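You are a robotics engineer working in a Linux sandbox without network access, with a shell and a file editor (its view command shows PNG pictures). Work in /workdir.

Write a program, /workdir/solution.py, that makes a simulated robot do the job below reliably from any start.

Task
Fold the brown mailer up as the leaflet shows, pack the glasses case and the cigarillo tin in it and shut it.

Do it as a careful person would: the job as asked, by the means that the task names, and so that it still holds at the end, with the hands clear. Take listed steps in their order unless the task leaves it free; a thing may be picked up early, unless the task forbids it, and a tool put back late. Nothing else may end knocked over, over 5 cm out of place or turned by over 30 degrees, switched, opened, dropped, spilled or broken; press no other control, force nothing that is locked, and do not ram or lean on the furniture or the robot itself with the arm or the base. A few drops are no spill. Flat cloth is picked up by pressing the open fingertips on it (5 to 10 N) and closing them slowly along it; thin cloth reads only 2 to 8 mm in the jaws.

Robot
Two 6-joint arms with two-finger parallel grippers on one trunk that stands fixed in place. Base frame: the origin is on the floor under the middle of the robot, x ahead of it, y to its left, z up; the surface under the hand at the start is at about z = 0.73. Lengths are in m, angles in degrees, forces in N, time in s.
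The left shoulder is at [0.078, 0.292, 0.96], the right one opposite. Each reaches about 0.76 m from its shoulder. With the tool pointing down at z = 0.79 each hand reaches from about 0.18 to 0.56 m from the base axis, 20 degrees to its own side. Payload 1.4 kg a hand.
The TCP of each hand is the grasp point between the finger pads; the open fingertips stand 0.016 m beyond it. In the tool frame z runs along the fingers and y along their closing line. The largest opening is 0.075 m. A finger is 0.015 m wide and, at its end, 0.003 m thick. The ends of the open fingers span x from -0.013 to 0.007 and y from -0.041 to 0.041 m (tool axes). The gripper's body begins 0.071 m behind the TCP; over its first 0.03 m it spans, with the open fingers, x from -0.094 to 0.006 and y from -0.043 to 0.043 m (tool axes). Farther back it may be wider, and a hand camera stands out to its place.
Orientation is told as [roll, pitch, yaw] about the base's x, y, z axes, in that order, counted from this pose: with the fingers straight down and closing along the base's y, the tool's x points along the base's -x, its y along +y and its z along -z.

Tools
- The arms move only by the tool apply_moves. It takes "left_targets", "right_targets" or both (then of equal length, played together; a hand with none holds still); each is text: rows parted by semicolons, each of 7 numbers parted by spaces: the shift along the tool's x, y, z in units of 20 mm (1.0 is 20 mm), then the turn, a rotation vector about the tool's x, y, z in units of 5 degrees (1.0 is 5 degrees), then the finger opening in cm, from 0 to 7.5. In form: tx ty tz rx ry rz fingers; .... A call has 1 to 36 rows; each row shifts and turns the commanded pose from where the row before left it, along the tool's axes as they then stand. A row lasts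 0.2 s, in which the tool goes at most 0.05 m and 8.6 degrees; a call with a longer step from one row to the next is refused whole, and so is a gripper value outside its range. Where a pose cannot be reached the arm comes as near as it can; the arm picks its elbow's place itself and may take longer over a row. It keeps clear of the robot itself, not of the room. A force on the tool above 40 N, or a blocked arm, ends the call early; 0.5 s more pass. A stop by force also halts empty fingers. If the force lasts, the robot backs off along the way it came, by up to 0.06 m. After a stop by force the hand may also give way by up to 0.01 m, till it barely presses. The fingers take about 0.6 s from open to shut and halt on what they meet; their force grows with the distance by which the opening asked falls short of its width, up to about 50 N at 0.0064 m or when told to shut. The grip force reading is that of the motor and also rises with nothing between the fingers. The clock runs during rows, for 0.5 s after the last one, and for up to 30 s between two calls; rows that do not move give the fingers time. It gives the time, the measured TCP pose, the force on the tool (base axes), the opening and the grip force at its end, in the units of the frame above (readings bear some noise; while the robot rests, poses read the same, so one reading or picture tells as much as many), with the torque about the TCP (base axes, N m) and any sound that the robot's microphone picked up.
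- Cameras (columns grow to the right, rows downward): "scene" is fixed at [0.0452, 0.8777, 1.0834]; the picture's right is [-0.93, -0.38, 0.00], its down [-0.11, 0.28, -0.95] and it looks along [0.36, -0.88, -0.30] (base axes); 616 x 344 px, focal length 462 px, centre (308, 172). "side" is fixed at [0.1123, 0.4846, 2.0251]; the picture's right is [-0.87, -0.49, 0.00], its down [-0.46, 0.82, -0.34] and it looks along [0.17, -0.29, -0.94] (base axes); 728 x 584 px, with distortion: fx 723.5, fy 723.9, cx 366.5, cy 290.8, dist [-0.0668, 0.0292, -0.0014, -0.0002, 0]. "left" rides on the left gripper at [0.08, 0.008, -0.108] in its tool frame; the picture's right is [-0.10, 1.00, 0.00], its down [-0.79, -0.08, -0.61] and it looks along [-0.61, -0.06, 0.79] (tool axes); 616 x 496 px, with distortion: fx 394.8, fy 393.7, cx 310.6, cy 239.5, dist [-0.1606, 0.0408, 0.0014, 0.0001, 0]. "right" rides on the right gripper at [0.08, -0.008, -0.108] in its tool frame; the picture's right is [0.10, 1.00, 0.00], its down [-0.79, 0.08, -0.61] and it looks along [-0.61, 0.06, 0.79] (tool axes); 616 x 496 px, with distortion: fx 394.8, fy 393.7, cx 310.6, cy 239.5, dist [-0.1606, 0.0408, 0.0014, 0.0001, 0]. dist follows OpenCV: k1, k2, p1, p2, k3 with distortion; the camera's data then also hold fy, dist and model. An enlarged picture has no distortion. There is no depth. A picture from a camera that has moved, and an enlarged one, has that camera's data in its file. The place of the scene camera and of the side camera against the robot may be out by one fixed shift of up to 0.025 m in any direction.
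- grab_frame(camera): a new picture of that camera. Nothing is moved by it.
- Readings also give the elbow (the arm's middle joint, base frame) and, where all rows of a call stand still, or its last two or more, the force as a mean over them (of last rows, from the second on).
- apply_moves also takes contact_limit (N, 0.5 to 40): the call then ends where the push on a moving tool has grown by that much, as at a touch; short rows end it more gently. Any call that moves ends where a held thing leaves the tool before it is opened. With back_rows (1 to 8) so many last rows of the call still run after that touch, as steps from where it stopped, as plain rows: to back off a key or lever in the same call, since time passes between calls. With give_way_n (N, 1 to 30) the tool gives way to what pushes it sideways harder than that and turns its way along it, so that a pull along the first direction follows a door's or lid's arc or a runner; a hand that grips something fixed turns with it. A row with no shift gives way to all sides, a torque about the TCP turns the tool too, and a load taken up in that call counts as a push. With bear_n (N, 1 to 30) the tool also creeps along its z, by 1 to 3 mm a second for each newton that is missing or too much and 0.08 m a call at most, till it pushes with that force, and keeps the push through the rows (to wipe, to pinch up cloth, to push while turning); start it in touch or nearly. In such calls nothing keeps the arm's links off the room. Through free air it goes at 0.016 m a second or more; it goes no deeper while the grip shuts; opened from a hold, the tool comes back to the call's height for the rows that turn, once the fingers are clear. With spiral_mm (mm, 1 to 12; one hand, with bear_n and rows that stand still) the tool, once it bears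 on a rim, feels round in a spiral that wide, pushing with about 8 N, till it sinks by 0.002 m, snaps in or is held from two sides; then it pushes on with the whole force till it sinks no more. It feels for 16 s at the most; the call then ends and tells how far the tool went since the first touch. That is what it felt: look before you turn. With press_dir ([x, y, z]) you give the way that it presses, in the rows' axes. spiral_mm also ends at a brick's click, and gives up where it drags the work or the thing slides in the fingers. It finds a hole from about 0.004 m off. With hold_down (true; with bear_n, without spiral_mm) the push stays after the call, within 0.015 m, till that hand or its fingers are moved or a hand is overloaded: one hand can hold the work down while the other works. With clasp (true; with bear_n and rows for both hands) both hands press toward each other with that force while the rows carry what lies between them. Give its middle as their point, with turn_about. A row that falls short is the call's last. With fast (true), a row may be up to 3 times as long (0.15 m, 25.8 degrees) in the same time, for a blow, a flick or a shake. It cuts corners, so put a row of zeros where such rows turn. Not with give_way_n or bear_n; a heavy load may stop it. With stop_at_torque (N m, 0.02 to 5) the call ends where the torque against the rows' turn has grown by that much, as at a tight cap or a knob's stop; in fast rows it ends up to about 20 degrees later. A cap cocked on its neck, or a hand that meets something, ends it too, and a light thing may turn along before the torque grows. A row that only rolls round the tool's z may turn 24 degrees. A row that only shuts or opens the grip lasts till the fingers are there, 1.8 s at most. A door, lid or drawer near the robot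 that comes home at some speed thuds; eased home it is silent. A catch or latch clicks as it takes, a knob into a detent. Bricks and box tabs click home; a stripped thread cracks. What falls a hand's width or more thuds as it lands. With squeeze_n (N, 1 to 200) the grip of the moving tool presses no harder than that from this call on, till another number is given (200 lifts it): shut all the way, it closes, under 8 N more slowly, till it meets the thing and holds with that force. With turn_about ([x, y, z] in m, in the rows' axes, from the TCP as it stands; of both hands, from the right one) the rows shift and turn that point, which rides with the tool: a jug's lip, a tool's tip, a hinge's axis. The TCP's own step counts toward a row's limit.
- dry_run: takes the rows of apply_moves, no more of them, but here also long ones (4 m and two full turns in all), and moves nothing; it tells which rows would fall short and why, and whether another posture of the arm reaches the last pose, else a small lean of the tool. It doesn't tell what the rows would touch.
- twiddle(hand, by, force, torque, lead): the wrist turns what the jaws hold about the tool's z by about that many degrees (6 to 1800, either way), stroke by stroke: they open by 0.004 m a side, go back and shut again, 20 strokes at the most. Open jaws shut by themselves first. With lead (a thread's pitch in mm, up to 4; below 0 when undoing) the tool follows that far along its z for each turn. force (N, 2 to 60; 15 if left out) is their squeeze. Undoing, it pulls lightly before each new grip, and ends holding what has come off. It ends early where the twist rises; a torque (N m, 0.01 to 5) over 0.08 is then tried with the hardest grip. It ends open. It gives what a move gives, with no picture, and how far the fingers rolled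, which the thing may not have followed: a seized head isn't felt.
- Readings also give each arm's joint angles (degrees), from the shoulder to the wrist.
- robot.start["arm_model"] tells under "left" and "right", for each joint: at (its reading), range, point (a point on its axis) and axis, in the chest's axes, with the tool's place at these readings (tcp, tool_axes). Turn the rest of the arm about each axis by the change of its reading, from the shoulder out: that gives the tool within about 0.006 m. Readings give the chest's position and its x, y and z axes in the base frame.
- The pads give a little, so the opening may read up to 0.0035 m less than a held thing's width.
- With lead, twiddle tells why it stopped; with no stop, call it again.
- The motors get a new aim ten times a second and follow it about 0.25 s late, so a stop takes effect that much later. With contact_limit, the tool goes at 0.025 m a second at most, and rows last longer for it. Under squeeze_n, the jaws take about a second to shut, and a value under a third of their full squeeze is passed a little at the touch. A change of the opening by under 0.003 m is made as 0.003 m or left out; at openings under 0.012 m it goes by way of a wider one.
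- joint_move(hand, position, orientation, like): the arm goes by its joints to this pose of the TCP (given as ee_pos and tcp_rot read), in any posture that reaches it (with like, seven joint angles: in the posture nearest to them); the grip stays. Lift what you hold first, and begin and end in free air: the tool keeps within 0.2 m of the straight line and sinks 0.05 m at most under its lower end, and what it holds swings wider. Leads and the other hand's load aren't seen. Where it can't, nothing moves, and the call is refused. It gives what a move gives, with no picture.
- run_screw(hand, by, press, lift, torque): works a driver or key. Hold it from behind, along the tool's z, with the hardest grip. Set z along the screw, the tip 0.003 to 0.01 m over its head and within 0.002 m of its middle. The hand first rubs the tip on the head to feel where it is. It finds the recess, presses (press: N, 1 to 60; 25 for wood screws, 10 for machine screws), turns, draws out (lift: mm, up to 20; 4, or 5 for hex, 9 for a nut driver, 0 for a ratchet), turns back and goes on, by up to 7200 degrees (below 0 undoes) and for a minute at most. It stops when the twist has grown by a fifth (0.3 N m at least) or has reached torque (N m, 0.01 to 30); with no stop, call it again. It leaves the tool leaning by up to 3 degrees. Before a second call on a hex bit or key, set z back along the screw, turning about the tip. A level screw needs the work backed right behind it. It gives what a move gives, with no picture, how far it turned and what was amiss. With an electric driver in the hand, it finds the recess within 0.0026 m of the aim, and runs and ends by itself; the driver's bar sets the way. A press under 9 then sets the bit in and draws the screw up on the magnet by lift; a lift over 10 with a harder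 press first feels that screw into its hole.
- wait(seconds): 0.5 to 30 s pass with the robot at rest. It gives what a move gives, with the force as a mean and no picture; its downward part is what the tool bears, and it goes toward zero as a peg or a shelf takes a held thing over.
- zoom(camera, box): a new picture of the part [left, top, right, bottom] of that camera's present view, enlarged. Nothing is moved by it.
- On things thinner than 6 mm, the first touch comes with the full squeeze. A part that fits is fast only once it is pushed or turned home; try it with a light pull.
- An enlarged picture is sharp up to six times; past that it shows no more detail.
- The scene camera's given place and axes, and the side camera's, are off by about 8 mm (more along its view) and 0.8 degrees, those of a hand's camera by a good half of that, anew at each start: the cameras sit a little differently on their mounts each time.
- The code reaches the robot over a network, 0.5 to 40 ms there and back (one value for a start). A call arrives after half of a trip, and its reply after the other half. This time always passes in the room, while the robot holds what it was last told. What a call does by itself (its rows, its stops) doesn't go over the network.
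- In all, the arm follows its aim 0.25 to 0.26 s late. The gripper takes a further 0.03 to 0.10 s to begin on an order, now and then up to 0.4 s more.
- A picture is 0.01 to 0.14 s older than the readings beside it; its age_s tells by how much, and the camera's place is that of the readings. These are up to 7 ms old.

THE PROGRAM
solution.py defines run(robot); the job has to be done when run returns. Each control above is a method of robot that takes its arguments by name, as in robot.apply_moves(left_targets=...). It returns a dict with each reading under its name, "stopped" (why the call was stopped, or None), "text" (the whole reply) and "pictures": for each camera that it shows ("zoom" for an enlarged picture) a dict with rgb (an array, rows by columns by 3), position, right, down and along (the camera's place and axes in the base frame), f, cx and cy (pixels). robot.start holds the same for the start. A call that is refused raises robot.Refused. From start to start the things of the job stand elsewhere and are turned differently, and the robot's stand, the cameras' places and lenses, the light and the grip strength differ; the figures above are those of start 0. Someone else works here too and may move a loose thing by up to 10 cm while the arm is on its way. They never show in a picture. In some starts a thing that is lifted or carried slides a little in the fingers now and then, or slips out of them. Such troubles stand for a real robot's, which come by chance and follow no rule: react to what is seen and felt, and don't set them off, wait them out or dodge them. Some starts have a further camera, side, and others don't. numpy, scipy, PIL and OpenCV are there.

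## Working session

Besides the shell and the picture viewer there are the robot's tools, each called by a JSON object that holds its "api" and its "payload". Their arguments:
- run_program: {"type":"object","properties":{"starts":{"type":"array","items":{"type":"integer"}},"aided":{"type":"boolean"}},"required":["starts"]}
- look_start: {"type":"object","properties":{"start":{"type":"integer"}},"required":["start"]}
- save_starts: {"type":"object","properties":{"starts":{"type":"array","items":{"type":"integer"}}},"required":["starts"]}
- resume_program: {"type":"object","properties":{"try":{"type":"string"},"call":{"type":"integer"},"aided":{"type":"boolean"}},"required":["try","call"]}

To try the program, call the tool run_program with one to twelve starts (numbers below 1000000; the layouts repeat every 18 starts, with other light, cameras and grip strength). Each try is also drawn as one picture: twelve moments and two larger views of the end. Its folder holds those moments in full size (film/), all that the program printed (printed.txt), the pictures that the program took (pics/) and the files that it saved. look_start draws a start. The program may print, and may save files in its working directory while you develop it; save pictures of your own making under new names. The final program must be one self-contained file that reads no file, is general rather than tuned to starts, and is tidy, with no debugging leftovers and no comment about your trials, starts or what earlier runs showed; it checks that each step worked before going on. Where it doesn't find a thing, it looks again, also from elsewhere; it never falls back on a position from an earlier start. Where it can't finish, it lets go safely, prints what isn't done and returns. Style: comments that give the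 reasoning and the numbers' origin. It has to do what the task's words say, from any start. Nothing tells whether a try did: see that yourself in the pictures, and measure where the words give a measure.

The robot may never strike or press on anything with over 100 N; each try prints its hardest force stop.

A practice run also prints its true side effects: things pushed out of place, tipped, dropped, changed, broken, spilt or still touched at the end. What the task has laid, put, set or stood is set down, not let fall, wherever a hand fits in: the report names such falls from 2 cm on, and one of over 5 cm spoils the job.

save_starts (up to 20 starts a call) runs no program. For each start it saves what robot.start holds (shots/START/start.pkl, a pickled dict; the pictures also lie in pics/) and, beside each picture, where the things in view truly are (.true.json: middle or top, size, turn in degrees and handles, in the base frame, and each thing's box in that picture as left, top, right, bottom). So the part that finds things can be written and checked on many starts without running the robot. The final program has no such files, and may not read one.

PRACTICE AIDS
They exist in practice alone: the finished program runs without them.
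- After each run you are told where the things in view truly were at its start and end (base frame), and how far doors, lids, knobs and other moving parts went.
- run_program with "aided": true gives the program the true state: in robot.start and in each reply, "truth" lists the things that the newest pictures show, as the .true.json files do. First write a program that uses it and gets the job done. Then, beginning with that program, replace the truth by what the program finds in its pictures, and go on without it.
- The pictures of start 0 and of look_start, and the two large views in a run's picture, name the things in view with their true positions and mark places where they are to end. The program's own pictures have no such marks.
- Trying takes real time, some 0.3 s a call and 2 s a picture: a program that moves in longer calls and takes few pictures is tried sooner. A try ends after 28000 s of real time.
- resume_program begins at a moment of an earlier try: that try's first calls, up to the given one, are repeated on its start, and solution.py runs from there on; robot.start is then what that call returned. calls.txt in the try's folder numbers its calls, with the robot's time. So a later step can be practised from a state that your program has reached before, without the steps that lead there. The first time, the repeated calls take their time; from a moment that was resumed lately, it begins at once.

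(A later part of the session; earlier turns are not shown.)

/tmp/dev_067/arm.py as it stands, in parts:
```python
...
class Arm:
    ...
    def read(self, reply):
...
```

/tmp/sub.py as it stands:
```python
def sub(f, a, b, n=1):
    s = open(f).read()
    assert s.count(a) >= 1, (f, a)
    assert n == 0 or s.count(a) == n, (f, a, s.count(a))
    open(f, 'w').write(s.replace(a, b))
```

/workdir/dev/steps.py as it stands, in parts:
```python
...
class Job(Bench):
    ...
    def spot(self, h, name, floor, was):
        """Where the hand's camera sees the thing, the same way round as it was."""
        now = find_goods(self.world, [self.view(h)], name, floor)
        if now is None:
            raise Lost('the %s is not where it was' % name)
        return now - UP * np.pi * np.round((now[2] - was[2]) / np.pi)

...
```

```bash
cd /workdir/dev && wc -l *.py && cat all.sh && grep -n "def pick_up" -A 140 steps.py | head -220
```

```text
   349 arm.py
    98 base.py
    71 body.py
   142 dbg.py
   388 est.py
    34 feas.py
   315 job.py
    85 loc.py
    29 looks.py
    16 off.py
    14 pic.py
    25 rec.py
    17 sheet.py
   198 sim.py
   686 steps.py
    16 sum.py
    10 t2.py
    25 t7.py
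     7 t8.py
     5 tab.py
   196 vis.py
  2726 total
#!/bin/bash
# all.sh [extra python line] : debug build ; all.sh final : final build
cd /workdir/dev
if [ "$1" = final ]; then ./mk.sh base.py body.py vis.py est.py arm.py job.py steps.py; else echo "$1" > /tmp/extra.py; ./mk.sh base.py body.py vis.py est.py arm.py job.py steps.py dbg.py /tmp/extra.py; fi
377:    def pick_up(self, h, name, put):
378-        """Grips the thing in its middle and lifts it a little. Gives the hand's slant, and the slant that it needs at the box.
379-
380-        The two differ only where the trunk leaves no other way; the thing then levels itself as it is set down."""
381-        if name not in self.goods:
382-            raise Lost('the %s is not to be seen' % name)
383-
384-        def pick(o):
385-            return self.jaws(self.goods[name], floor, o[0], o[1], GOODS[name][0][1] * 100 + 1.4 if in_box else 7.5)
386-
387-        def vantage(slant):
388-            """From 11 cm the camera sees both ends, and the more upright the better."""
389-            R = self.jaws(self.goods[name], floor, o[0], slant, 0).R
390-            return Way([*self.goods[name][:2], floor + 0.02] - R @ [-0.035, 0, 0.11], R, 7.5)
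391-
392-        for _ in range(4):  # until it is still seen, from just above, where the hand has gone for it
393-            on_board = name in self.board and np.linalg.norm((self.goods[name] - self.board[name])[:2]) < 0.03
394-            in_box = self.in_box(self.goods[name])  # having slipped from the jaws there
395-            floor = self.level() if in_box else TABLE + BOARD * on_board
396-            options = [(end, slant - less, slant) for less in (0, 8, 15) for slant in (22, 27, 32, 40) for end in (0, 1)]
397-            o = self.best(h, options, lambda o: [pick(o)] + put(o[2]), enough=0.008)
398-            self.travel(h, put(o[2])[0] if in_box else vantage(self.best(h, (0, 10, 20, 30, 40), lambda k: [vantage(k)], off=NAMES)))
399-            was, self.goods[name] = self.goods[name], self.spot(h, name, floor, self.goods[name])
400-            if (np.abs(self.goods[name] - was) < [0.02, 0.02, 0.2]).all():
401-                self.travel(h, slack(pick(o), 0.03))
402-                self.settle(h)
403-                near = self.spot(h, name, floor, self.goods[name])
404-                if (np.abs(near - self.goods[name]) < [0.02, 0.02, 0.2]).all():
405-                    break
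406-                self.goods[name] = near
407-        else:
408-            raise Lost('the %s does not stay where it is seen' % name)
409-        self.move({h: [pick(o)]}, 0.008)
410-        self.taken_from = pick(o)._replace(grip=0)
411-        self.move({h: [self.taken_from]}, rest=4, squeeze_n=25)
412-        self.gripped(h, GOODS[name][0][1])
413-        self.arm[h].load = name
414-        self.move({h: [slack(self.taken_from, TABLE + 0.095 - floor if in_box else 0.03)]})
415-        return o[1:]
416-
417-    def pack(self, name):
418-        """Lays the thing lengthwise on what is in the box already, in the very middle: the wings come down 10 mm from its ends."""
419-        h, size = 'right', GOODS[name][0]
420-        arm, wide = self.arm[h], size[1] * 100 + 0.7
421-        high, off = TABLE + 0.095 - self.level(), 0  # the walls are 68 mm high
422-
423-        def put(slant, grip=0, up=0):
424-            pose = np.r_[self.to_base([10, -1000 * off, 0])[:2], self.world.pose[2] + np.pi / 2]
425-            return self.jaws(pose, self.level() + up, 0, slant, grip)
426-
427-        self.park('left')
428-        gripped_at, slant = self.pick_up(h, name, lambda slant: [put(slant, wide, high), put(slant, wide)])
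429-        droop = size[0] / 2 * np.sin(np.radians(slant - gripped_at))
430-        high += droop
431-        self.travel(h, self.nudged(put(slant, 0, high), [-45, -200, 0]))
432-        self.look()
433-        self.gripped(h, size[1])
434-        self.move({h: [self.nudged(put(slant, 0, high), -25 * U), put(slant, 0, high)]})
435-        self.settle(h)
436-        off = self.in_jaws(h, name, gripped_at)
437-        self.move({h: [put(slant, 0, high - 0.01)]})
438-        self.settle(h)
439-        self.move({h: [put(slant, 0, 0.012 + droop)]}, 0.012)
440-        if arm.short()[2] > 0.015:
441-            raise Halt('the %s does not go into the box' % name)
442-        arm.load = None
443-        self.move({h: [put(slant, 0, -0.002)]}, 0.008, rest=1, squeeze_n=8)
444-        self.move({h: [put(slant, wide)]}, rest=2)
445-        self.move({h: [put(slant, wide, high), self.nudged(put(slant, wide, high), [-20, -20, 10])]})
446-        if not self.inside(name, self.look(3)):
447-            raise Lost('the %s is not in the box' % name)
448-        self.packed.append(name)
449-
450-    def inside(self, name, views):
451-        """Whether some view shows 7.5 square cm of that thing's colour through the box's mouth."""
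452-        for view in views:
453-            Rc, eye, _ = self.world.camera(view, self.world.x)
454-            mouth = np.array([self.to_base([u, v, 68]) for u, v in ((-59, -92), (59, -92), (59, 92), (-59, 92))])
455-            C = (mouth - eye) @ Rc
456-            if C[:, 2].min() > 0.02:
457-                shown = cv2.fillConvexPoly(np.zeros_like(view.hidden), view.pix(C).astype(np.int32), 1) & coloured(view, name)
458-                if shown.sum() * (C[:, 2].mean() / view.f[0]) ** 2 > 0.00075:
459-                    return True
460-        return False
461-
462-    def flap(self, h):
463-        """Bends the flap to about 105 degrees only: its spring against the front wall is what keeps the lid shut."""
464-        s = SIDE[h]
465-
466-        def at(o, deg, grip=0, pull=0, lid=0):
467-            D = turn(UP, s * o[0])
468-            return self.on_panel('flap', (241.5 + 22, s * 45), D @ -U, D @ V * s, grip, pull * U, TIP, lid=lid, flap=deg)
469-
470-        def path(o):
471-            start = self.angle('flap')
472-            return [at(o, deg, 0, np.interp(deg - start, (0, 15), (0, 2.2))) for deg in np.linspace(start, o[1], 15)]
473-
474-        def astride(grip, back=0):
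475-            w = at(o, self.angle('flap'), grip, 0, self.angle('lid'))
476-            return w._replace(p=w.p - w.R[:, 2] * back)
477-
478-        o = self.pair(h, [(slant, top) for top in (104, 94, 84) for slant in (90, 78, 66)], lambda o: few(path(o)),
479-                      [(-59, -s * 30), (-59, -s * 50)], enough=0.004, flap=105, lid=3)
480-        self.travel(h, astride(4, 0.06))
481-        self.look()
482-        self.move({h: [astride(4)]}, 0.02)
483-        self.settle(h)
484-        self.move({h: [astride(0)]}, rest=2, squeeze_n=50)
485-        self.gripped(h, 0.003)
486-        self.work(h, path(o), 0.02, rest=8)
487-        self.work(h, [at(o, deg) for deg in np.linspace(o[1], 0.56 * o[1], 7)[1:]], 0.02)
488-        self.let_go(h, 3, 0.06)
489-        self.world.expect(3, lid=0)
490-        self.look(3, flap=0.55 * o[1])
491-
492-    def wing(self, h):
493-        """One finger pushes the wing round, then the jaws pinch it against the lid, so that it stays past 90 degrees.
494-
495-        An option is (yaw, roll, how much less the hand rolls at first, where the wrist is near its stop)."""
496-        s, name = SIDE[h], 'wing' + LETTER[h]
497-
498-        def at(o, deg, need=0, off=0, grip=7.5):
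499-            """The front finger's innermost corner on the wing's outer face; the lid gives by 3 degrees a newton."""
500-            lid = self.angle('lid') + 3 * need * np.cos(np.radians(deg))
501-            R, t = self.panel(name, lid=lid, **{name: deg})
502-            hand = lean(s * o[0], 0, -s * (o[1] - np.interp(deg, (20, 90), (o[2], 0))))
503-            tip = TIP + [-0.005 * s * np.sign(hand[1, 0]), -np.sign(hand[0, 1]) * grip / 200, 0]
504-            spot = [187, s * (87.5 + np.interp(deg, (140, 175), (44, 30))), -np.interp(deg, (0, 90), (6, 1.5)) - off]
505-            return self.way(R @ spot + t, hand, grip, R @ [0, s * 0.15 * (deg < 100), 1] * need, tip=tip)
506-
507-        def plan(o):
508-            return [beside(o)] + [at(o, deg, 3.2) for deg in (0, 50, 90, 125)] + [at(o, 175, 0, 0, 0.6)]
509-
510-        def beside(o):
511-            return self.nudged(at(o, self.angle(name), 0, 14), s * 40 * V)
512-
513-        options = [(*o, less) for less in (0, 12, 24) for o in ((90, 45), (90, 38), (-90, 75), (-90, 68), (90, 32), (-90, 62))]
514-        o = self.pair(h, options, plan, [(-59, -s * 30), (-59, -s * 50), (-59, s * 25)], ('flap',), 0.01, **{name: 160})
515-        self.travel(h, beside(o))
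516-        self.look()
517-        start = self.angle(name)
```

```bash
cd /workdir/dev && sed -n 300,376p steps.py && cat /tmp/drop.py && sed -n 560,686p steps.py
```

```text
        options = [(15, 40), (20, 46), (5, 32)]
        if self.rolled:  # the pinch jolts the holding hand, whose reading must stay under the robot's stop
            o = self.pair(h, options, plan, [(-10, -s * 30), (-10, -s * 50), (10, -s * 40)], LID, press=9)
        else:  # the other hand holds the back wall
            o = self.best(h, options, plan, off=LID)
        self.travel(h, outside(o))
        self.look()
        self.heard = ''
        try:
            self.move({h: [self.heel(h, 86, 3)] if pinched else swing(o) + close(o)}, 0.01)
            down = self.arm[h].short() @ self.world.frame()[0] @ e < 0.012 and self.press_home(h)  # else the wall has not come up
            self.let_go(h)
        finally:
            if 'click' in self.heard:
                self.world.lock(*[k + n for k in ('outer', 'top', 'inner', 'fear', 'bear')])
                self.rolled.append(h)
                self.anchor = None
        if h in self.rolled:
            self.look(5)
        else:
            self.world.expect(3, **{'fear' + n: 88, 'bear' + n: 88})
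            states = [folds for folds in WALL_STATES[h] if down or sum(folds.values()) < 240]
            self.look(5, 8, states[1:], **states[0])

    def back_is_held(self):
        return self.anchor is not None and self.anchor[0] == 'left' and self.angle('back') > 75

    def raise_back(self):
        for upright in np.linspace(86, 76, 9):  # the ear may slip in the jaws: a new grip is tried before making do with less
            if self.back_is_held():
                return
            self.back_wall('left', upright)
        raise Halt('the back wall does not stay up')

    def first_side(self):
        self.raise_back()
        self.roll('right')
        if self.rolled:
            self.let_go('left')
            self.world.expect(2, back=89)
            self.look(3, bearL=self.angle('bearL'))

    def in_box(self, pose):
        return (np.abs(self.to_box(np.r_[pose[:2], TABLE])[:2]) < [59, 95]).all()

    def level(self):
        """How high the box is filled."""
        return TABLE + 2 * HALF + sum(GOODS[n][0][2] for n in self.packed)

    def jaws(self, pose, floor, end, slant, grip):
        """Across a thing that lies so, slanting toward one end so that the box's walls are missed; the tips 3 mm above its floor.

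        In the box the hand leans 9 degrees to the front, or its wrist would touch the lid; that lowers one side by 4 mm."""
        R, in_box = rotmat(UP * (pose[2] + np.pi * end)) @ lean(0, slant), self.in_box(pose)
        D = turn(self.world.frame()[0] @ V, -9 * in_box)
        tcp = UP * 0.003 + unit(R[:, 0] * [1, 1, 0]) * 0.002 - R @ (TIP + [0.005, 0, 0])
        return Way([*pose[:2], floor + 0.004 * in_box] + D @ tcp, D @ R, grip)

    def spot(self, h, name, floor, was):
        """Where the hand's camera sees the thing, the same way round as it was."""
        now = find_goods(self.world, [self.view(h)], name, floor)
        if now is None:
            raise Lost('the %s is not where it was' % name)
        return now - UP * np.pi * np.round((now[2] - was[2]) / np.pi)

    def in_jaws(self, h, name, slant):
        """How far the held thing has slid away from the camera. Its height is left free, so its width tells how near it is."""
        view, R = self.view(h), lean(0, slant)
        seen = [rays[own] for rays, own in outlines(view, name)]
        if not seen:
            raise Lost('the %s is not in the hand' % name)
        eye = R @ (view.p + self.world.x[self.world.at[h + ' cam'][:3]] - TIP - [0.005, 0, 0])
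        meant = np.array([0.002, 0, 0, -0.003])
        slid = fit_block(name, max(seen, key=len), R @ view.R, eye, view.f[0], meant, [0.02, 0.002, 0.03, 0.005])[0] - meant[0]
        return np.clip(slid, -0.04, 0.04) if abs(slid) > 0.008 else 0  # less is within the error of this measure

FIX=False
DROPPED=[]; _ij=Job.in_jaws
def in_jaws(self,h,name,slant):
    if name not in DROPPED:
        DROPPED.append(name); a=self.arm[h]; rng=np.random.default_rng(int(self.robot.last['time_s']*10))
        by=[rng.uniform(-12,0),rng.uniform(-20,5),0]; log('   TEST DROP',name,np.round(by))
        self.move({h:[self.nudged(a.aim,by)]})
        self.move({h:[a.aim._replace(grip=6.0)]},rest=2); raise Halt('test drop')
    return _ij(self,h,name,slant)
Job.in_jaws=in_jaws
                    (38, 117, -6, 38, 0, 3.5, 7.5), (46, 117, -3, 40, 0, 4, 8), (54, 117, 5, 41, 0, 4, 7.5), (62, 117, 14, 40, 0, 3, 7),
                    (70, 115, 18, 32, 0, 1.5, 7)]
            return [self.on_lid(h, o[0], *k) for k in via(keys, 3 * len(keys) - 2)]

        def press(lid, r, pitch, grip, force):
            """The rear finger alone, square on the lid at r from its crease; a push along the lid would make it slide."""
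            R, t = self.panel('lid', lid=lid)
            return self.way(R @ [127 + r, -s * 20, -1] + t, turn(V, -pitch) @ lean(-s * 90, 0, -s * o[0]), grip, force * R[:, 2], s)

        o, ridge = (20, 0), [(-25, -s * 93.8)]  # the leaning fingers touch 2 mm farther out, in its middle
        if 15 < self.angle('lid') < 65:
            self.reopen(h, ridge)
        if self.angle('lid') < 65:
            o = self.pair(h, [(roll, pitch) for pitch in (0, 8, 16) for roll in (20, 30)],
                          lambda o: [slack(path(o)[0], 0.025)] + few(path(o), 7), ridge, press=13)
            self.travel(h, slack(path(o)[0], 0.025))
            self.look()
            ways = path(o)
            self.move({h: ways[:13]}, 0.01, rest=1)
            self.move({h: ways[13:16]}, 0.01, rest=4, squeeze_n=14)  # the jaws must hold the corner before the lid goes on
            down = [press(*k) for k in via([(74, 64, 12, 6.5, 8), (80, 64, 4, 7.5, 9), (91, 64, -4, 7.5, 11)], 7)]
            self.move({h: ways[16:] + down}, 0.01, rest=6)
            self.move({h: [slack(down[-1], up) for up in (0, 0.05)]})
            self.look(5, 8, LID_STATES[1:], **LID_STATES[0])
            if self.angle('lid') < 65:
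                raise Halt('the lid sprang open')
        w = press(90, 98, 0, 0, 9)
        self.travel(h, slack(w, 0.05))
        self.move({h: [slack(w), w]}, 0.012, rest=12)
        down = self.arm[h].short()[2] < 0.004
        self.move({h: [slack(w), slack(w, 0.1)]})
        for g in HANDS:
            self.park(g)
        self.look(5, 8, LID_STATES[1:], **LID_STATES[0])
        self.closed = down and self.angle('lid') > 78  # the pictures tell whether it has stayed, but only to 10 degrees

    def steps(self):
        """What is to be done, how, how to tell that it is, and the creases that a failed attempt may have left anywhere."""
        L, R = HANDS

        def crease(what, act, least, *names, also=(), states=()):
            return what, act, lambda: self.angle(*names) >= least, names + also, states

        return [
            ('find the mailer', self.calibrate, lambda: self.table is not None, ()),
            crease('fold the left back ear', lambda: self.back_ear(L), 65, 'bearL'),
            ('slide the mailer within reach', self.bring_near, lambda: self.place is not None and self.in_place(1.5), ()),
            crease('fold the right back ear', lambda: self.back_ear(R), 65, 'bearR'),
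            crease('raise the front wall', lambda: self.front_wall(L), 84, 'front', also=('fearL', 'fearR')),
            crease('fold the left front ear', lambda: self.front_ear(L), 72, 'fearL', also=('front',)),
            crease('crease the left side', lambda: self.side_up(L, 44, 100), 55, 'outerL', 'topL', 'innerL'),
            crease('fold the right front ear', lambda: self.front_ear(R), 72, 'fearR', also=('front',)),
            crease('crease the right side', lambda: self.side_up(R, 90, 112), 80, 'outerR', 'topR', 'innerR'),
            ('raise the back wall', self.raise_back, self.back_is_held, ('back',)),
            ('roll the right side', self.first_side, lambda: R in self.rolled, ('back', 'outerR', 'topR', 'innerR'), WALL_STATES[R]),
            ('roll the left side', lambda: self.roll(L), lambda: L in self.rolled, ('outerL', 'topL', 'innerL'), WALL_STATES[L]),
            *[('pack the ' + n, lambda n=n: self.pack(n), lambda n=n: n in self.packed, ()) for n in GOODS],
            crease('fold the flap', lambda: self.flap(R), 42, 'flap', also=('lid',)),
            crease('fold the right wing', lambda: self.wing(R), 88, 'wingR', also=('lid',)),
            crease('fold the left wing', lambda: self.wing(L), 88, 'wingL', also=('lid',)),
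            ('shut the lid', lambda: self.shut(L), lambda: self.closed, ('lid', 'flap'), LID_STATES)]

    def hands_off(self, hands=HANDS):
        """Frees the hands and raises them; a thing that is still in the jaws is first put back."""
        for h in hands:
            arm = self.arm[h]
            if arm.load:
                self.move({h: [arm.aim._replace(grip=0)]}, rest=4)  # a stop may have halted empty jaws half open
            if arm.load and arm.opening < 0.03:  # it has slipped out, and lies about under the hand
                self.goods[arm.load] = np.r_[arm.aim.p[:2], np.arctan2(-arm.aim.R[0, 1], arm.aim.R[1, 1])]
            elif arm.load:
                self.move({h: [slack(arm.aim, max(0, TABLE + 0.115 - arm.aim.p[2]))]}, 0.012)  # out of the box
                self.travel(h, slack(self.taken_from, 0.03))
                self.move({h: [self.taken_from]}, 0.008, rest=1)
            arm.load = None
            if (arm.aim.p + arm.aim.R @ TIP)[2] < TABLE + 0.2:
                self.let_go(h, max(arm.aim.grip, 3) if arm.aim.grip else max(arm.opening * 100 + 0.7, 3), 0.04)

    def recover(self, trouble, creases, states):
        if self.anchor:
            h, hold = self.anchor
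            self.move({h: [hold] if self.holding(h) else [slack(hold), hold]}, 0.005)
            self.hands_off([OTHER[h]])
        else:
            self.hands_off()
        self.world.expect(15, **{n: self.angle(n) for n in creases})
        if self.anchor or not isinstance(trouble, Lost):
            return self.look(8, others=states)
        if self.table is not None:
            for h in HANDS:
                self.park(h)
            self.survey()

    def attempt(self, what, act, done, creases, states=()):
        """Up to six tries at one step, each from what is seen after the last."""
        trouble = None
        for _ in range(6):
            try:
                if trouble:
                    self.recover(trouble, creases, states)
                    trouble = None
                if not (done() or self.anchor or self.in_place(3)) and self.angle('lid') < 20:
                    self.drag()
                if not done():
                    act()
                if done():
                    return
            except (Halt, self.robot.Refused) as error:
                trouble = error
        raise Halt(trouble or 'it does not stay')


def run(robot):
    job = Job(robot)
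    todo = job.steps()
    try:
        while todo:
            job.attempt(*todo[0])
            todo.pop(0)
    except Halt as why:
        print('Not done: %s (%s).' % (', '.join(step[0] for step in todo), why))
    try:
        job.hands_off()
        for h in HANDS:
            job.park(h)
    except (Halt, robot.Refused) as why:
        print('The hands could not be parked (%s).' % why)
```

```bash
cd /workdir/dev && cat vis.py
```

```text
# ---------------------------------------------------------------- the mailer

HALF = 0.0015  # half the card's thickness
Panel = namedtuple('Panel', 'parent at axis outline')


def blank():
    """The flat blank's panels, measured on pictures of it (mm): parent, a point on the crease, its axis, the outline."""
    def whole(half):
        return half + [(u, -v) for u, v in half[::-1]]

    parts = {'base': (None, (0, 0), (0, 0), whole([(-59, 98), (59, 98)])),
             'front': ('base', (-59, 0), (0, 1), whole([(-116, 0.1), (-118.5, 7), (-127, 11), (-127, 95), (-59, 95)])),
             'back': ('base', (59, 0), (0, -1), whole([(127, 95), (59, 95)])),
             'lid': ('back', (127, 0), (0, -1), whole([(241.5, 87.5), (127, 87.5)])),
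             'flap': ('lid', (241.5, 0), (0, -1),
                      whole([(302.5, 60), (300.5, 69.5), (296, 76), (289, 80.5), (281, 82), (241.5, 82)]))}
    ear = [(62.3, 95), (62.3, 145.3), (66, 149.3), (108.7, 149.3), (122.7, 124.5), (124.5, 95)]
    wing = [(129.8, 87.5), (131.2, 97), (135, 106), (141, 115), (151.4, 126), (164.8, 136.7), (178, 145.3),
            (213.5, 145.3), (234.6, 87.5)]
    outer = [(59, 98.2), (60.5, 104), (60.5, 166.3), (-60.5, 166.3), (-60.5, 104), (-59, 98.2)]
    for n, s in (('L', 1), ('R', -1)):
        for name, parent, v, pts in (('fear', 'front', 95, [(-u, v) for u, v in ear]), ('bear', 'back', 95, ear),
                                     ('outer', 'base', 98.2, outer),
                                     ('top', 'outer' + n, 166.3, [(56.2, 166.3), (56, 173), (-56, 173), (-56.2, 166.3)]),
                                     ('inner', 'top' + n, 173, [(56, 173), (53, 238.3), (-53, 238.3), (-56, 173)]),
                                     ('wing', 'lid', 87.5, wing)):
            parts[name + n] = (parent, (0, s * v), (s, 0), [(a, s * b) for a, b in pts])
    panels = {}
    for name, (parent, at, axis, pts) in parts.items():
        pts = np.array(pts) / 1000
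        anticlockwise = cv2.contourArea(pts.astype(np.float32), oriented=True) > 0
        panels[name] = Panel(parent, np.r_[at, 0] / 1000, np.r_[axis, 0.0], pts if anticlockwise else pts[::-1])
    return panels


PANELS = blank()  # 'fear' and 'bear' are the front and back ears
NAMES = list(PANELS)
HINGES = NAMES[1:]


def hangs_on(name, hinge):
    return name is not None and (name == hinge or hangs_on(PANELS[name].parent, hinge))


def hull_sides(outline):
    """The panel's convex hull as 12 half planes (a, b, c), inside where a u + b v <= c."""
    hull = cv2.convexHull(outline.astype(np.float32))[:, 0]
    normals = np.array([unit([d[1], -d[0]]) for d in np.roll(hull, -1, 0) - hull])
    return np.resize(np.column_stack([normals, np.sum(normals * hull, 1)]), (12, 3))


def edge_points():
    """Points every 4 mm round all panels and the four slots: place, direction, panel, and whether the card is cut there."""
    slots = [np.array(list(product(sorted([su * 0.0185, su * 0.0435]), sorted([sv * 0.089, sv * 0.094]))))[[0, 1, 3, 2]]
             for su, sv in product((1, -1), (1, -1))]
    rows = []
    for i, loop in list(enumerate(p.outline for p in PANELS.values())) + [(0, s) for s in slots]:
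        for a, b in zip(loop, np.roll(loop, -1, 0)):
            n, t = int(np.linalg.norm(b - a) / 0.004), unit(b - a)
            for p in a + np.outer(np.arange(n) + 0.5, b - a) / max(n, 1):
                beyond = np.r_[p + 0.0008 * np.array([t[1], -t[0]]), -1]
                rows.append((*p, 0, *t, 0, i, np.all(np.delete((SIDES @ beyond).max(1), i) > 0)))
    rows = np.array(rows)
    return rows[:, :3], rows[:, 3:6], rows[:, 6].astype(int), rows[:, 7] > 0


CARRIES = np.array([[hangs_on(n, h) for n in NAMES] for h in HINGES])
EARS = np.array(['ear' in name for name in NAMES])
BOUNDS = [np.array([[*f(p.outline, 0), z] for p in PANELS.values()]) for f, z in ((np.min, -HALF), (np.max, HALF))]
SIDES = np.array([hull_sides(p.outline) for p in PANELS.values()])
EDGE_AT, EDGE_ALONG, EDGE_PANEL, EDGE_CUT = edge_points()


def fold(angles):
    """Rotation and shift that take each panel from the flat blank to its place in the box frame (m)."""
    Rs, ts = {None: np.eye(3)}, {None: UP * HALF}
    for name, p in PANELS.items():
        H = rotmat(p.axis * np.radians(angles.get(name, 0)))
        Rs[name], ts[name] = Rs[p.parent] @ H, ts[p.parent] + Rs[p.parent] @ (p.at - H @ p.at)
    return np.array([Rs[n] for n in NAMES]), np.array([ts[n] for n in NAMES])


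def crossings(Rs, ts, eye, points):
    """For each point and panel, how far (m) beyond the point the ray from the eye meets that panel; inf if it does not."""
    a = np.einsum('kji,kj->ki', Rs, eye - ts)[:, None]
    d = (points - eye) @ Rs
    t = -a[..., 2] / (d[..., 2] + 1e-12)
    hit = a[..., :2] + t[..., None] * d[..., :2]
    inside = (t > 0) & (hit @ SIDES[:, :, :2].transpose(0, 2, 1) <= SIDES[:, None, :, 2]).all(2)
    return np.where(inside, (t - 1) * np.linalg.norm(points - eye, axis=1), np.inf).T


# ---------------------------------------------------------------- pictures

def sample(image, px, border=cv2.BORDER_REPLICATE):
    px = px.astype(np.float32)
    return cv2.remap(image, px[..., 0], px[..., 1], cv2.INTER_LINEAR, borderMode=border)


class View:
    """A picture with its lens. R and p are the camera's axes and place: in the tool frame for a hand's camera."""

    def __init__(self, name, pic):
        self.name = name
        u, _, vt = np.linalg.svd(np.array([pic['right'], pic['down'], pic['along']], float).T)
        self.R, self.p = u @ vt, np.array(pic['position'], float)
        self.f = np.array([pic['f'], pic.get('fy', pic['f'])], float)
        self.c = np.array([pic['cx'], pic['cy']]) - 0.5
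        self.dist = np.array(pic.get('dist', np.zeros(5)), float)
        self.size = np.array(pic['rgb'].shape[1::-1])
        self.rgb = cv2.GaussianBlur(pic['rgb'].astype(np.float32), (0, 0), 0.7)
        red, _, blue = cv2.split(self.rgb)
        # The brown card is about 0.25 warmer than the grey table, in light and in shade; the 25 damps dark grain.
        self.warm = (red - blue) / (red + blue + 25)
        self.light = np.log(self.rgb.mean(2) + 12)
        self.hidden = np.zeros(self.warm.shape, np.uint8)
        self.q = self.bend = None

    def pix(self, C):
        """Pixels of points in the camera's frame."""
        x, y = np.moveaxis(C[..., :2] / np.maximum(C[..., 2:], 1e-3), -1, 0)
        r2 = np.minimum(x * x + y * y, 1.6)
        k1, k2, p1, p2, k3 = self.dist
        g = 1 + r2 * (k1 + r2 * (k2 + r2 * k3))
        d = [x * g + 2 * p1 * x * y + p2 * (r2 + 2 * x * x), y * g + p1 * (r2 + 2 * y * y) + 2 * p2 * x * y]
        return np.clip(np.stack(d, -1) * self.f + self.c, -5000, 5000)

    def rays(self, px):
        """Directions, in the camera's frame, of these pixels."""
        K = np.array([[self.f[0], 0, self.c[0]], [0, self.f[1], self.c[1]], [0, 0, 1]])
        px = np.asarray(px, float).reshape(-1, 1, 2)
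        xy = cv2.undistortPointsIter(px, K, self.dist, None, None, (3, 20, 1e-6))[:, 0]
        return np.column_stack([xy, np.ones(len(xy))])

    def sees(self, px):
        inside = (px > 5).all(-1) & (px < self.size - 6).all(-1)
        col, row = np.moveaxis(np.clip(px, 0, self.size - 1).astype(int), -1, 0)
        return inside & (self.hidden[row, col] == 0)

    def hide_shape(self, C):
        """Leaves out the convex shape with these corners, and a rim of 7 pixels."""
        hull = cv2.convexHull(self.pix(C).astype(np.int32))
        cv2.fillConvexPoly(self.hidden, hull, 1)
        cv2.polylines(self.hidden, [hull], True, 1, 14)

    def hide_balls(self, C, radii):
        for c, r in zip(C, radii):
            if c[2] > r and np.abs(c[:2]).max() < 1.2 * c[2] + r:
                size = self.f[0] * (r + 0.006) * np.linalg.norm(c) / c[2] ** 2
                cv2.circle(self.hidden, self.pix(c).astype(int).tolist(), int(size), 1, -1)

    def hide_boxes(self, Rc, eye, boxes):
        px = np.mgrid[2:self.size[0]:4, 2:self.size[1]:4].T
        t = (boxes[:, :, None] - eye) / (self.rays(px) @ Rc.T)
        hit = (np.maximum(t.min(0).max(-1), 0) < t.max(0).min(-1)).any(0).reshape(px.shape[:2])
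        self.hidden |= cv2.resize(cv2.dilate(hit.astype(np.uint8), np.ones((5, 5))), self.size, interpolation=cv2.INTER_NEAREST)

    def card(self):
        """+1 where the colour is the card's, -1 where it is not, 0 where the robot is in the way."""
        smooth = cv2.blur(self.warm, (5, 5))
        seen = smooth[(self.hidden == 0) & (self.light > np.median(self.light) - 0.5)]
        table = np.percentile(seen, 20) if len(seen) else 0  # takes the camera's colour cast out
        return np.clip((smooth - table - 0.11) / 0.04, -1, 1) * (self.hidden == 0)


def fingertip(image, guess):
    """The pixel of the dark fingertip near the guess, if it stands out against what lies behind it."""
    x, y = np.round(guess).astype(int)
    win = cv2.resize(image[y - 40:y + 50, x - 45:x + 45], None, fx=4, fy=4, interpolation=cv2.INTER_CUBIC)
    dark, light = np.percentile(win[240:], 10), np.percentile(win[:160], 25)
    n, labels, stats, _ = cv2.connectedComponentsWithStats((win < (dark + light) / 2).astype(np.uint8))
    fingers = [i for i in range(1, n) if stats[i, 1] + stats[i, 3] == len(win) and stats[i, 4] > 3000]
    if light < dark * 1.5 + 8 or len(fingers) != 1 or stats[fingers[0], 1] < 8:
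        return None
    rows, cols = np.nonzero(labels == fingers[0])
    end = rows < rows.min() + 24
    if not 300 < end.sum() < 1400:
        return None
    return (np.array([cols[end].mean(), rows[end].mean()]) + 0.5) / 4 - 0.5 + [x - 45, y - 40]


def mount_error(views):
    """How far a hand's camera sits from its stated place, judged by where it sees its wide open fingertips.

    The fingers are dark in all these views, and whatever lies behind them is light in one at least."""
    view, image = views[0], np.max([v.rgb.mean(2) for v in views], 0)
    mid, half = APEX * [1, 0, 1] - view.p, APEX * V
    px = [fingertip(image, view.pix((mid + s * half) @ view.R)) for s in (-1, 1)]
    if px[0] is None or px[1] is None:
        return None
    r = view.rays(px) @ view.R.T
    tips = r * np.linalg.lstsq(np.stack([-r[0], r[1]], 1), 2 * half, rcond=None)[0][:, None]
    return mid - tips.mean(0) if np.linalg.norm(tips[1] - tips[0] - 2 * half) < 0.002 else None
```

```bash
cd /workdir/dev && python3 - <<'E'
exec(open('/tmp/sub.py').read())
sub('steps.py', """                near = self.spot(h, name, floor, self.goods[name])
""", """                near = self.goods[name] if in_box else self.spot(h, name, floor, self.goods[name])  # the box's walls would hide it
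""")
E
grep -n "def find_goods" -B40 -A45 est.py
```

```text
335-
336-
337-# ---------------------------------------------------------------- the goods
338-
339-# Length, width and height (m), and a mix of red, green and blue that is high for that thing and not for card or table.
340-GOODS = {'glasses case': (np.array([0.135, 0.052, 0.021]), (-0.85, 0, 0.85)),
341-         'cigarillo tin': (np.array([0.105, 0.048, 0.018]), (0.75, -1.5, 0.75))}
342-BOARD = 0.008  # thickness of the board on which they lie at first
343-
344-
345-def coloured(view, name):
346-    rgb = cv2.blur(view.rgb, (3, 3))
347-    chroma = rgb @ GOODS[name][1] / (2 * rgb.mean(2) + 25)
348-    table = np.clip(np.percentile(chroma[view.hidden == 0], 70), -0.1, 0.05)  # the colour cast; the things read 0.2 to 0.3 more
349-    return ((chroma > table + 0.12) & (view.hidden == 0)).astype(np.uint8)
350-
351-
352-def outlines(view, name):
353-    """For each patch of the thing's colour: rays through its convex outline, and which of them are the thing's own edge."""
354-    patches = cv2.morphologyEx(coloured(view, name), cv2.MORPH_CLOSE, np.ones((7, 7)))  # bridges the case's seam
355-    for blob in cv2.findContours(patches, cv2.RETR_EXTERNAL, cv2.CHAIN_APPROX_NONE)[0]:
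356-        if len(blob) >= 60:
357-            hull = cv2.convexHull(blob)[:, 0]  # bridges print and glare
358-            px = np.vstack([np.linspace(a, b, 1 + np.abs(b - a).max() // 3, False) for a, b in zip(hull, np.roll(hull, -1, 0))])
359-            yield view.rays(px), np.all([view.sees(px + d) for d in product((-6, 6), repeat=2)], 0)
360-
361-
362-def fit_block(name, rays, Rc, eye, f, guess, sd):
363-    """x, y, yaw and floor height of the thing whose silhouette these rays touch."""
364-    # The corners are rounded and the foot lies in the dark, so the colour fills a block that is some 3 mm smaller all round.
365-    block = np.array(list(product((-0.5, 0.5), (-0.5, 0.5), (0.3, 1)))) * (GOODS[name][0] - [0.006, 0.004, 0.001])
366-
367-    def misfit(pose):
368-        """How many pixels each point of the outline lies outside the silhouette of a block that lies so."""
369-        C = (block @ rotmat(UP * pose[2]).T + pose[[0, 1, 3]] - eye) @ Rc
370-        return np.r_[(rays @ ConvexHull(C[:, :2] / np.maximum(C[:, 2:], 0.01)).equations.T).max(1) * f, (pose - guess) / sd]
371-
372-    return least_squares(misfit, guess, loss='soft_l1', f_scale=2, x_scale=[0.01, 0.01, 0.2, 0.01]).x
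373-
374-
375:def find_goods(world, views, name, floor):
376-    """x, y and yaw of the thing, lying at height floor, from the view that shows most of it; None if none shows half of it."""
377-    size, found = GOODS[name][0], []
378-    for view in views:
379-        Rc, eye, _ = world.camera(view, world.x)
380-        for rays, own in outlines(view, name):
381-            down = rays @ Rc.T
382-            top = (eye + down * (floor + 0.7 * size[2] - eye[2]) / np.minimum(down[:, 2:], -0.01))[:, :2].astype(np.float32)
383-            middle, sides, angle = cv2.minAreaRect(top)
384-            if (0.5 < cv2.contourArea(top) / size[:2].prod() < 2.2 and max(sides) < 1.5 * size[0] and min(sides) < 2 * size[1]
385-                    and 0.1 < middle[0] < 0.8 and abs(middle[1]) < 0.7):
386-                guess = np.array([*middle, np.radians(angle + 90 * (sides[0] < sides[1])), floor])
387-                found.append((own.sum() * own.mean() ** 2, (rays[own], Rc, eye, view.f[0], guess)))
388-    return fit_block(name, *max(found, key=lambda k: k[0])[1], [0.01, 0.01, 0.2, 1e-5])[:3] if found else None
```

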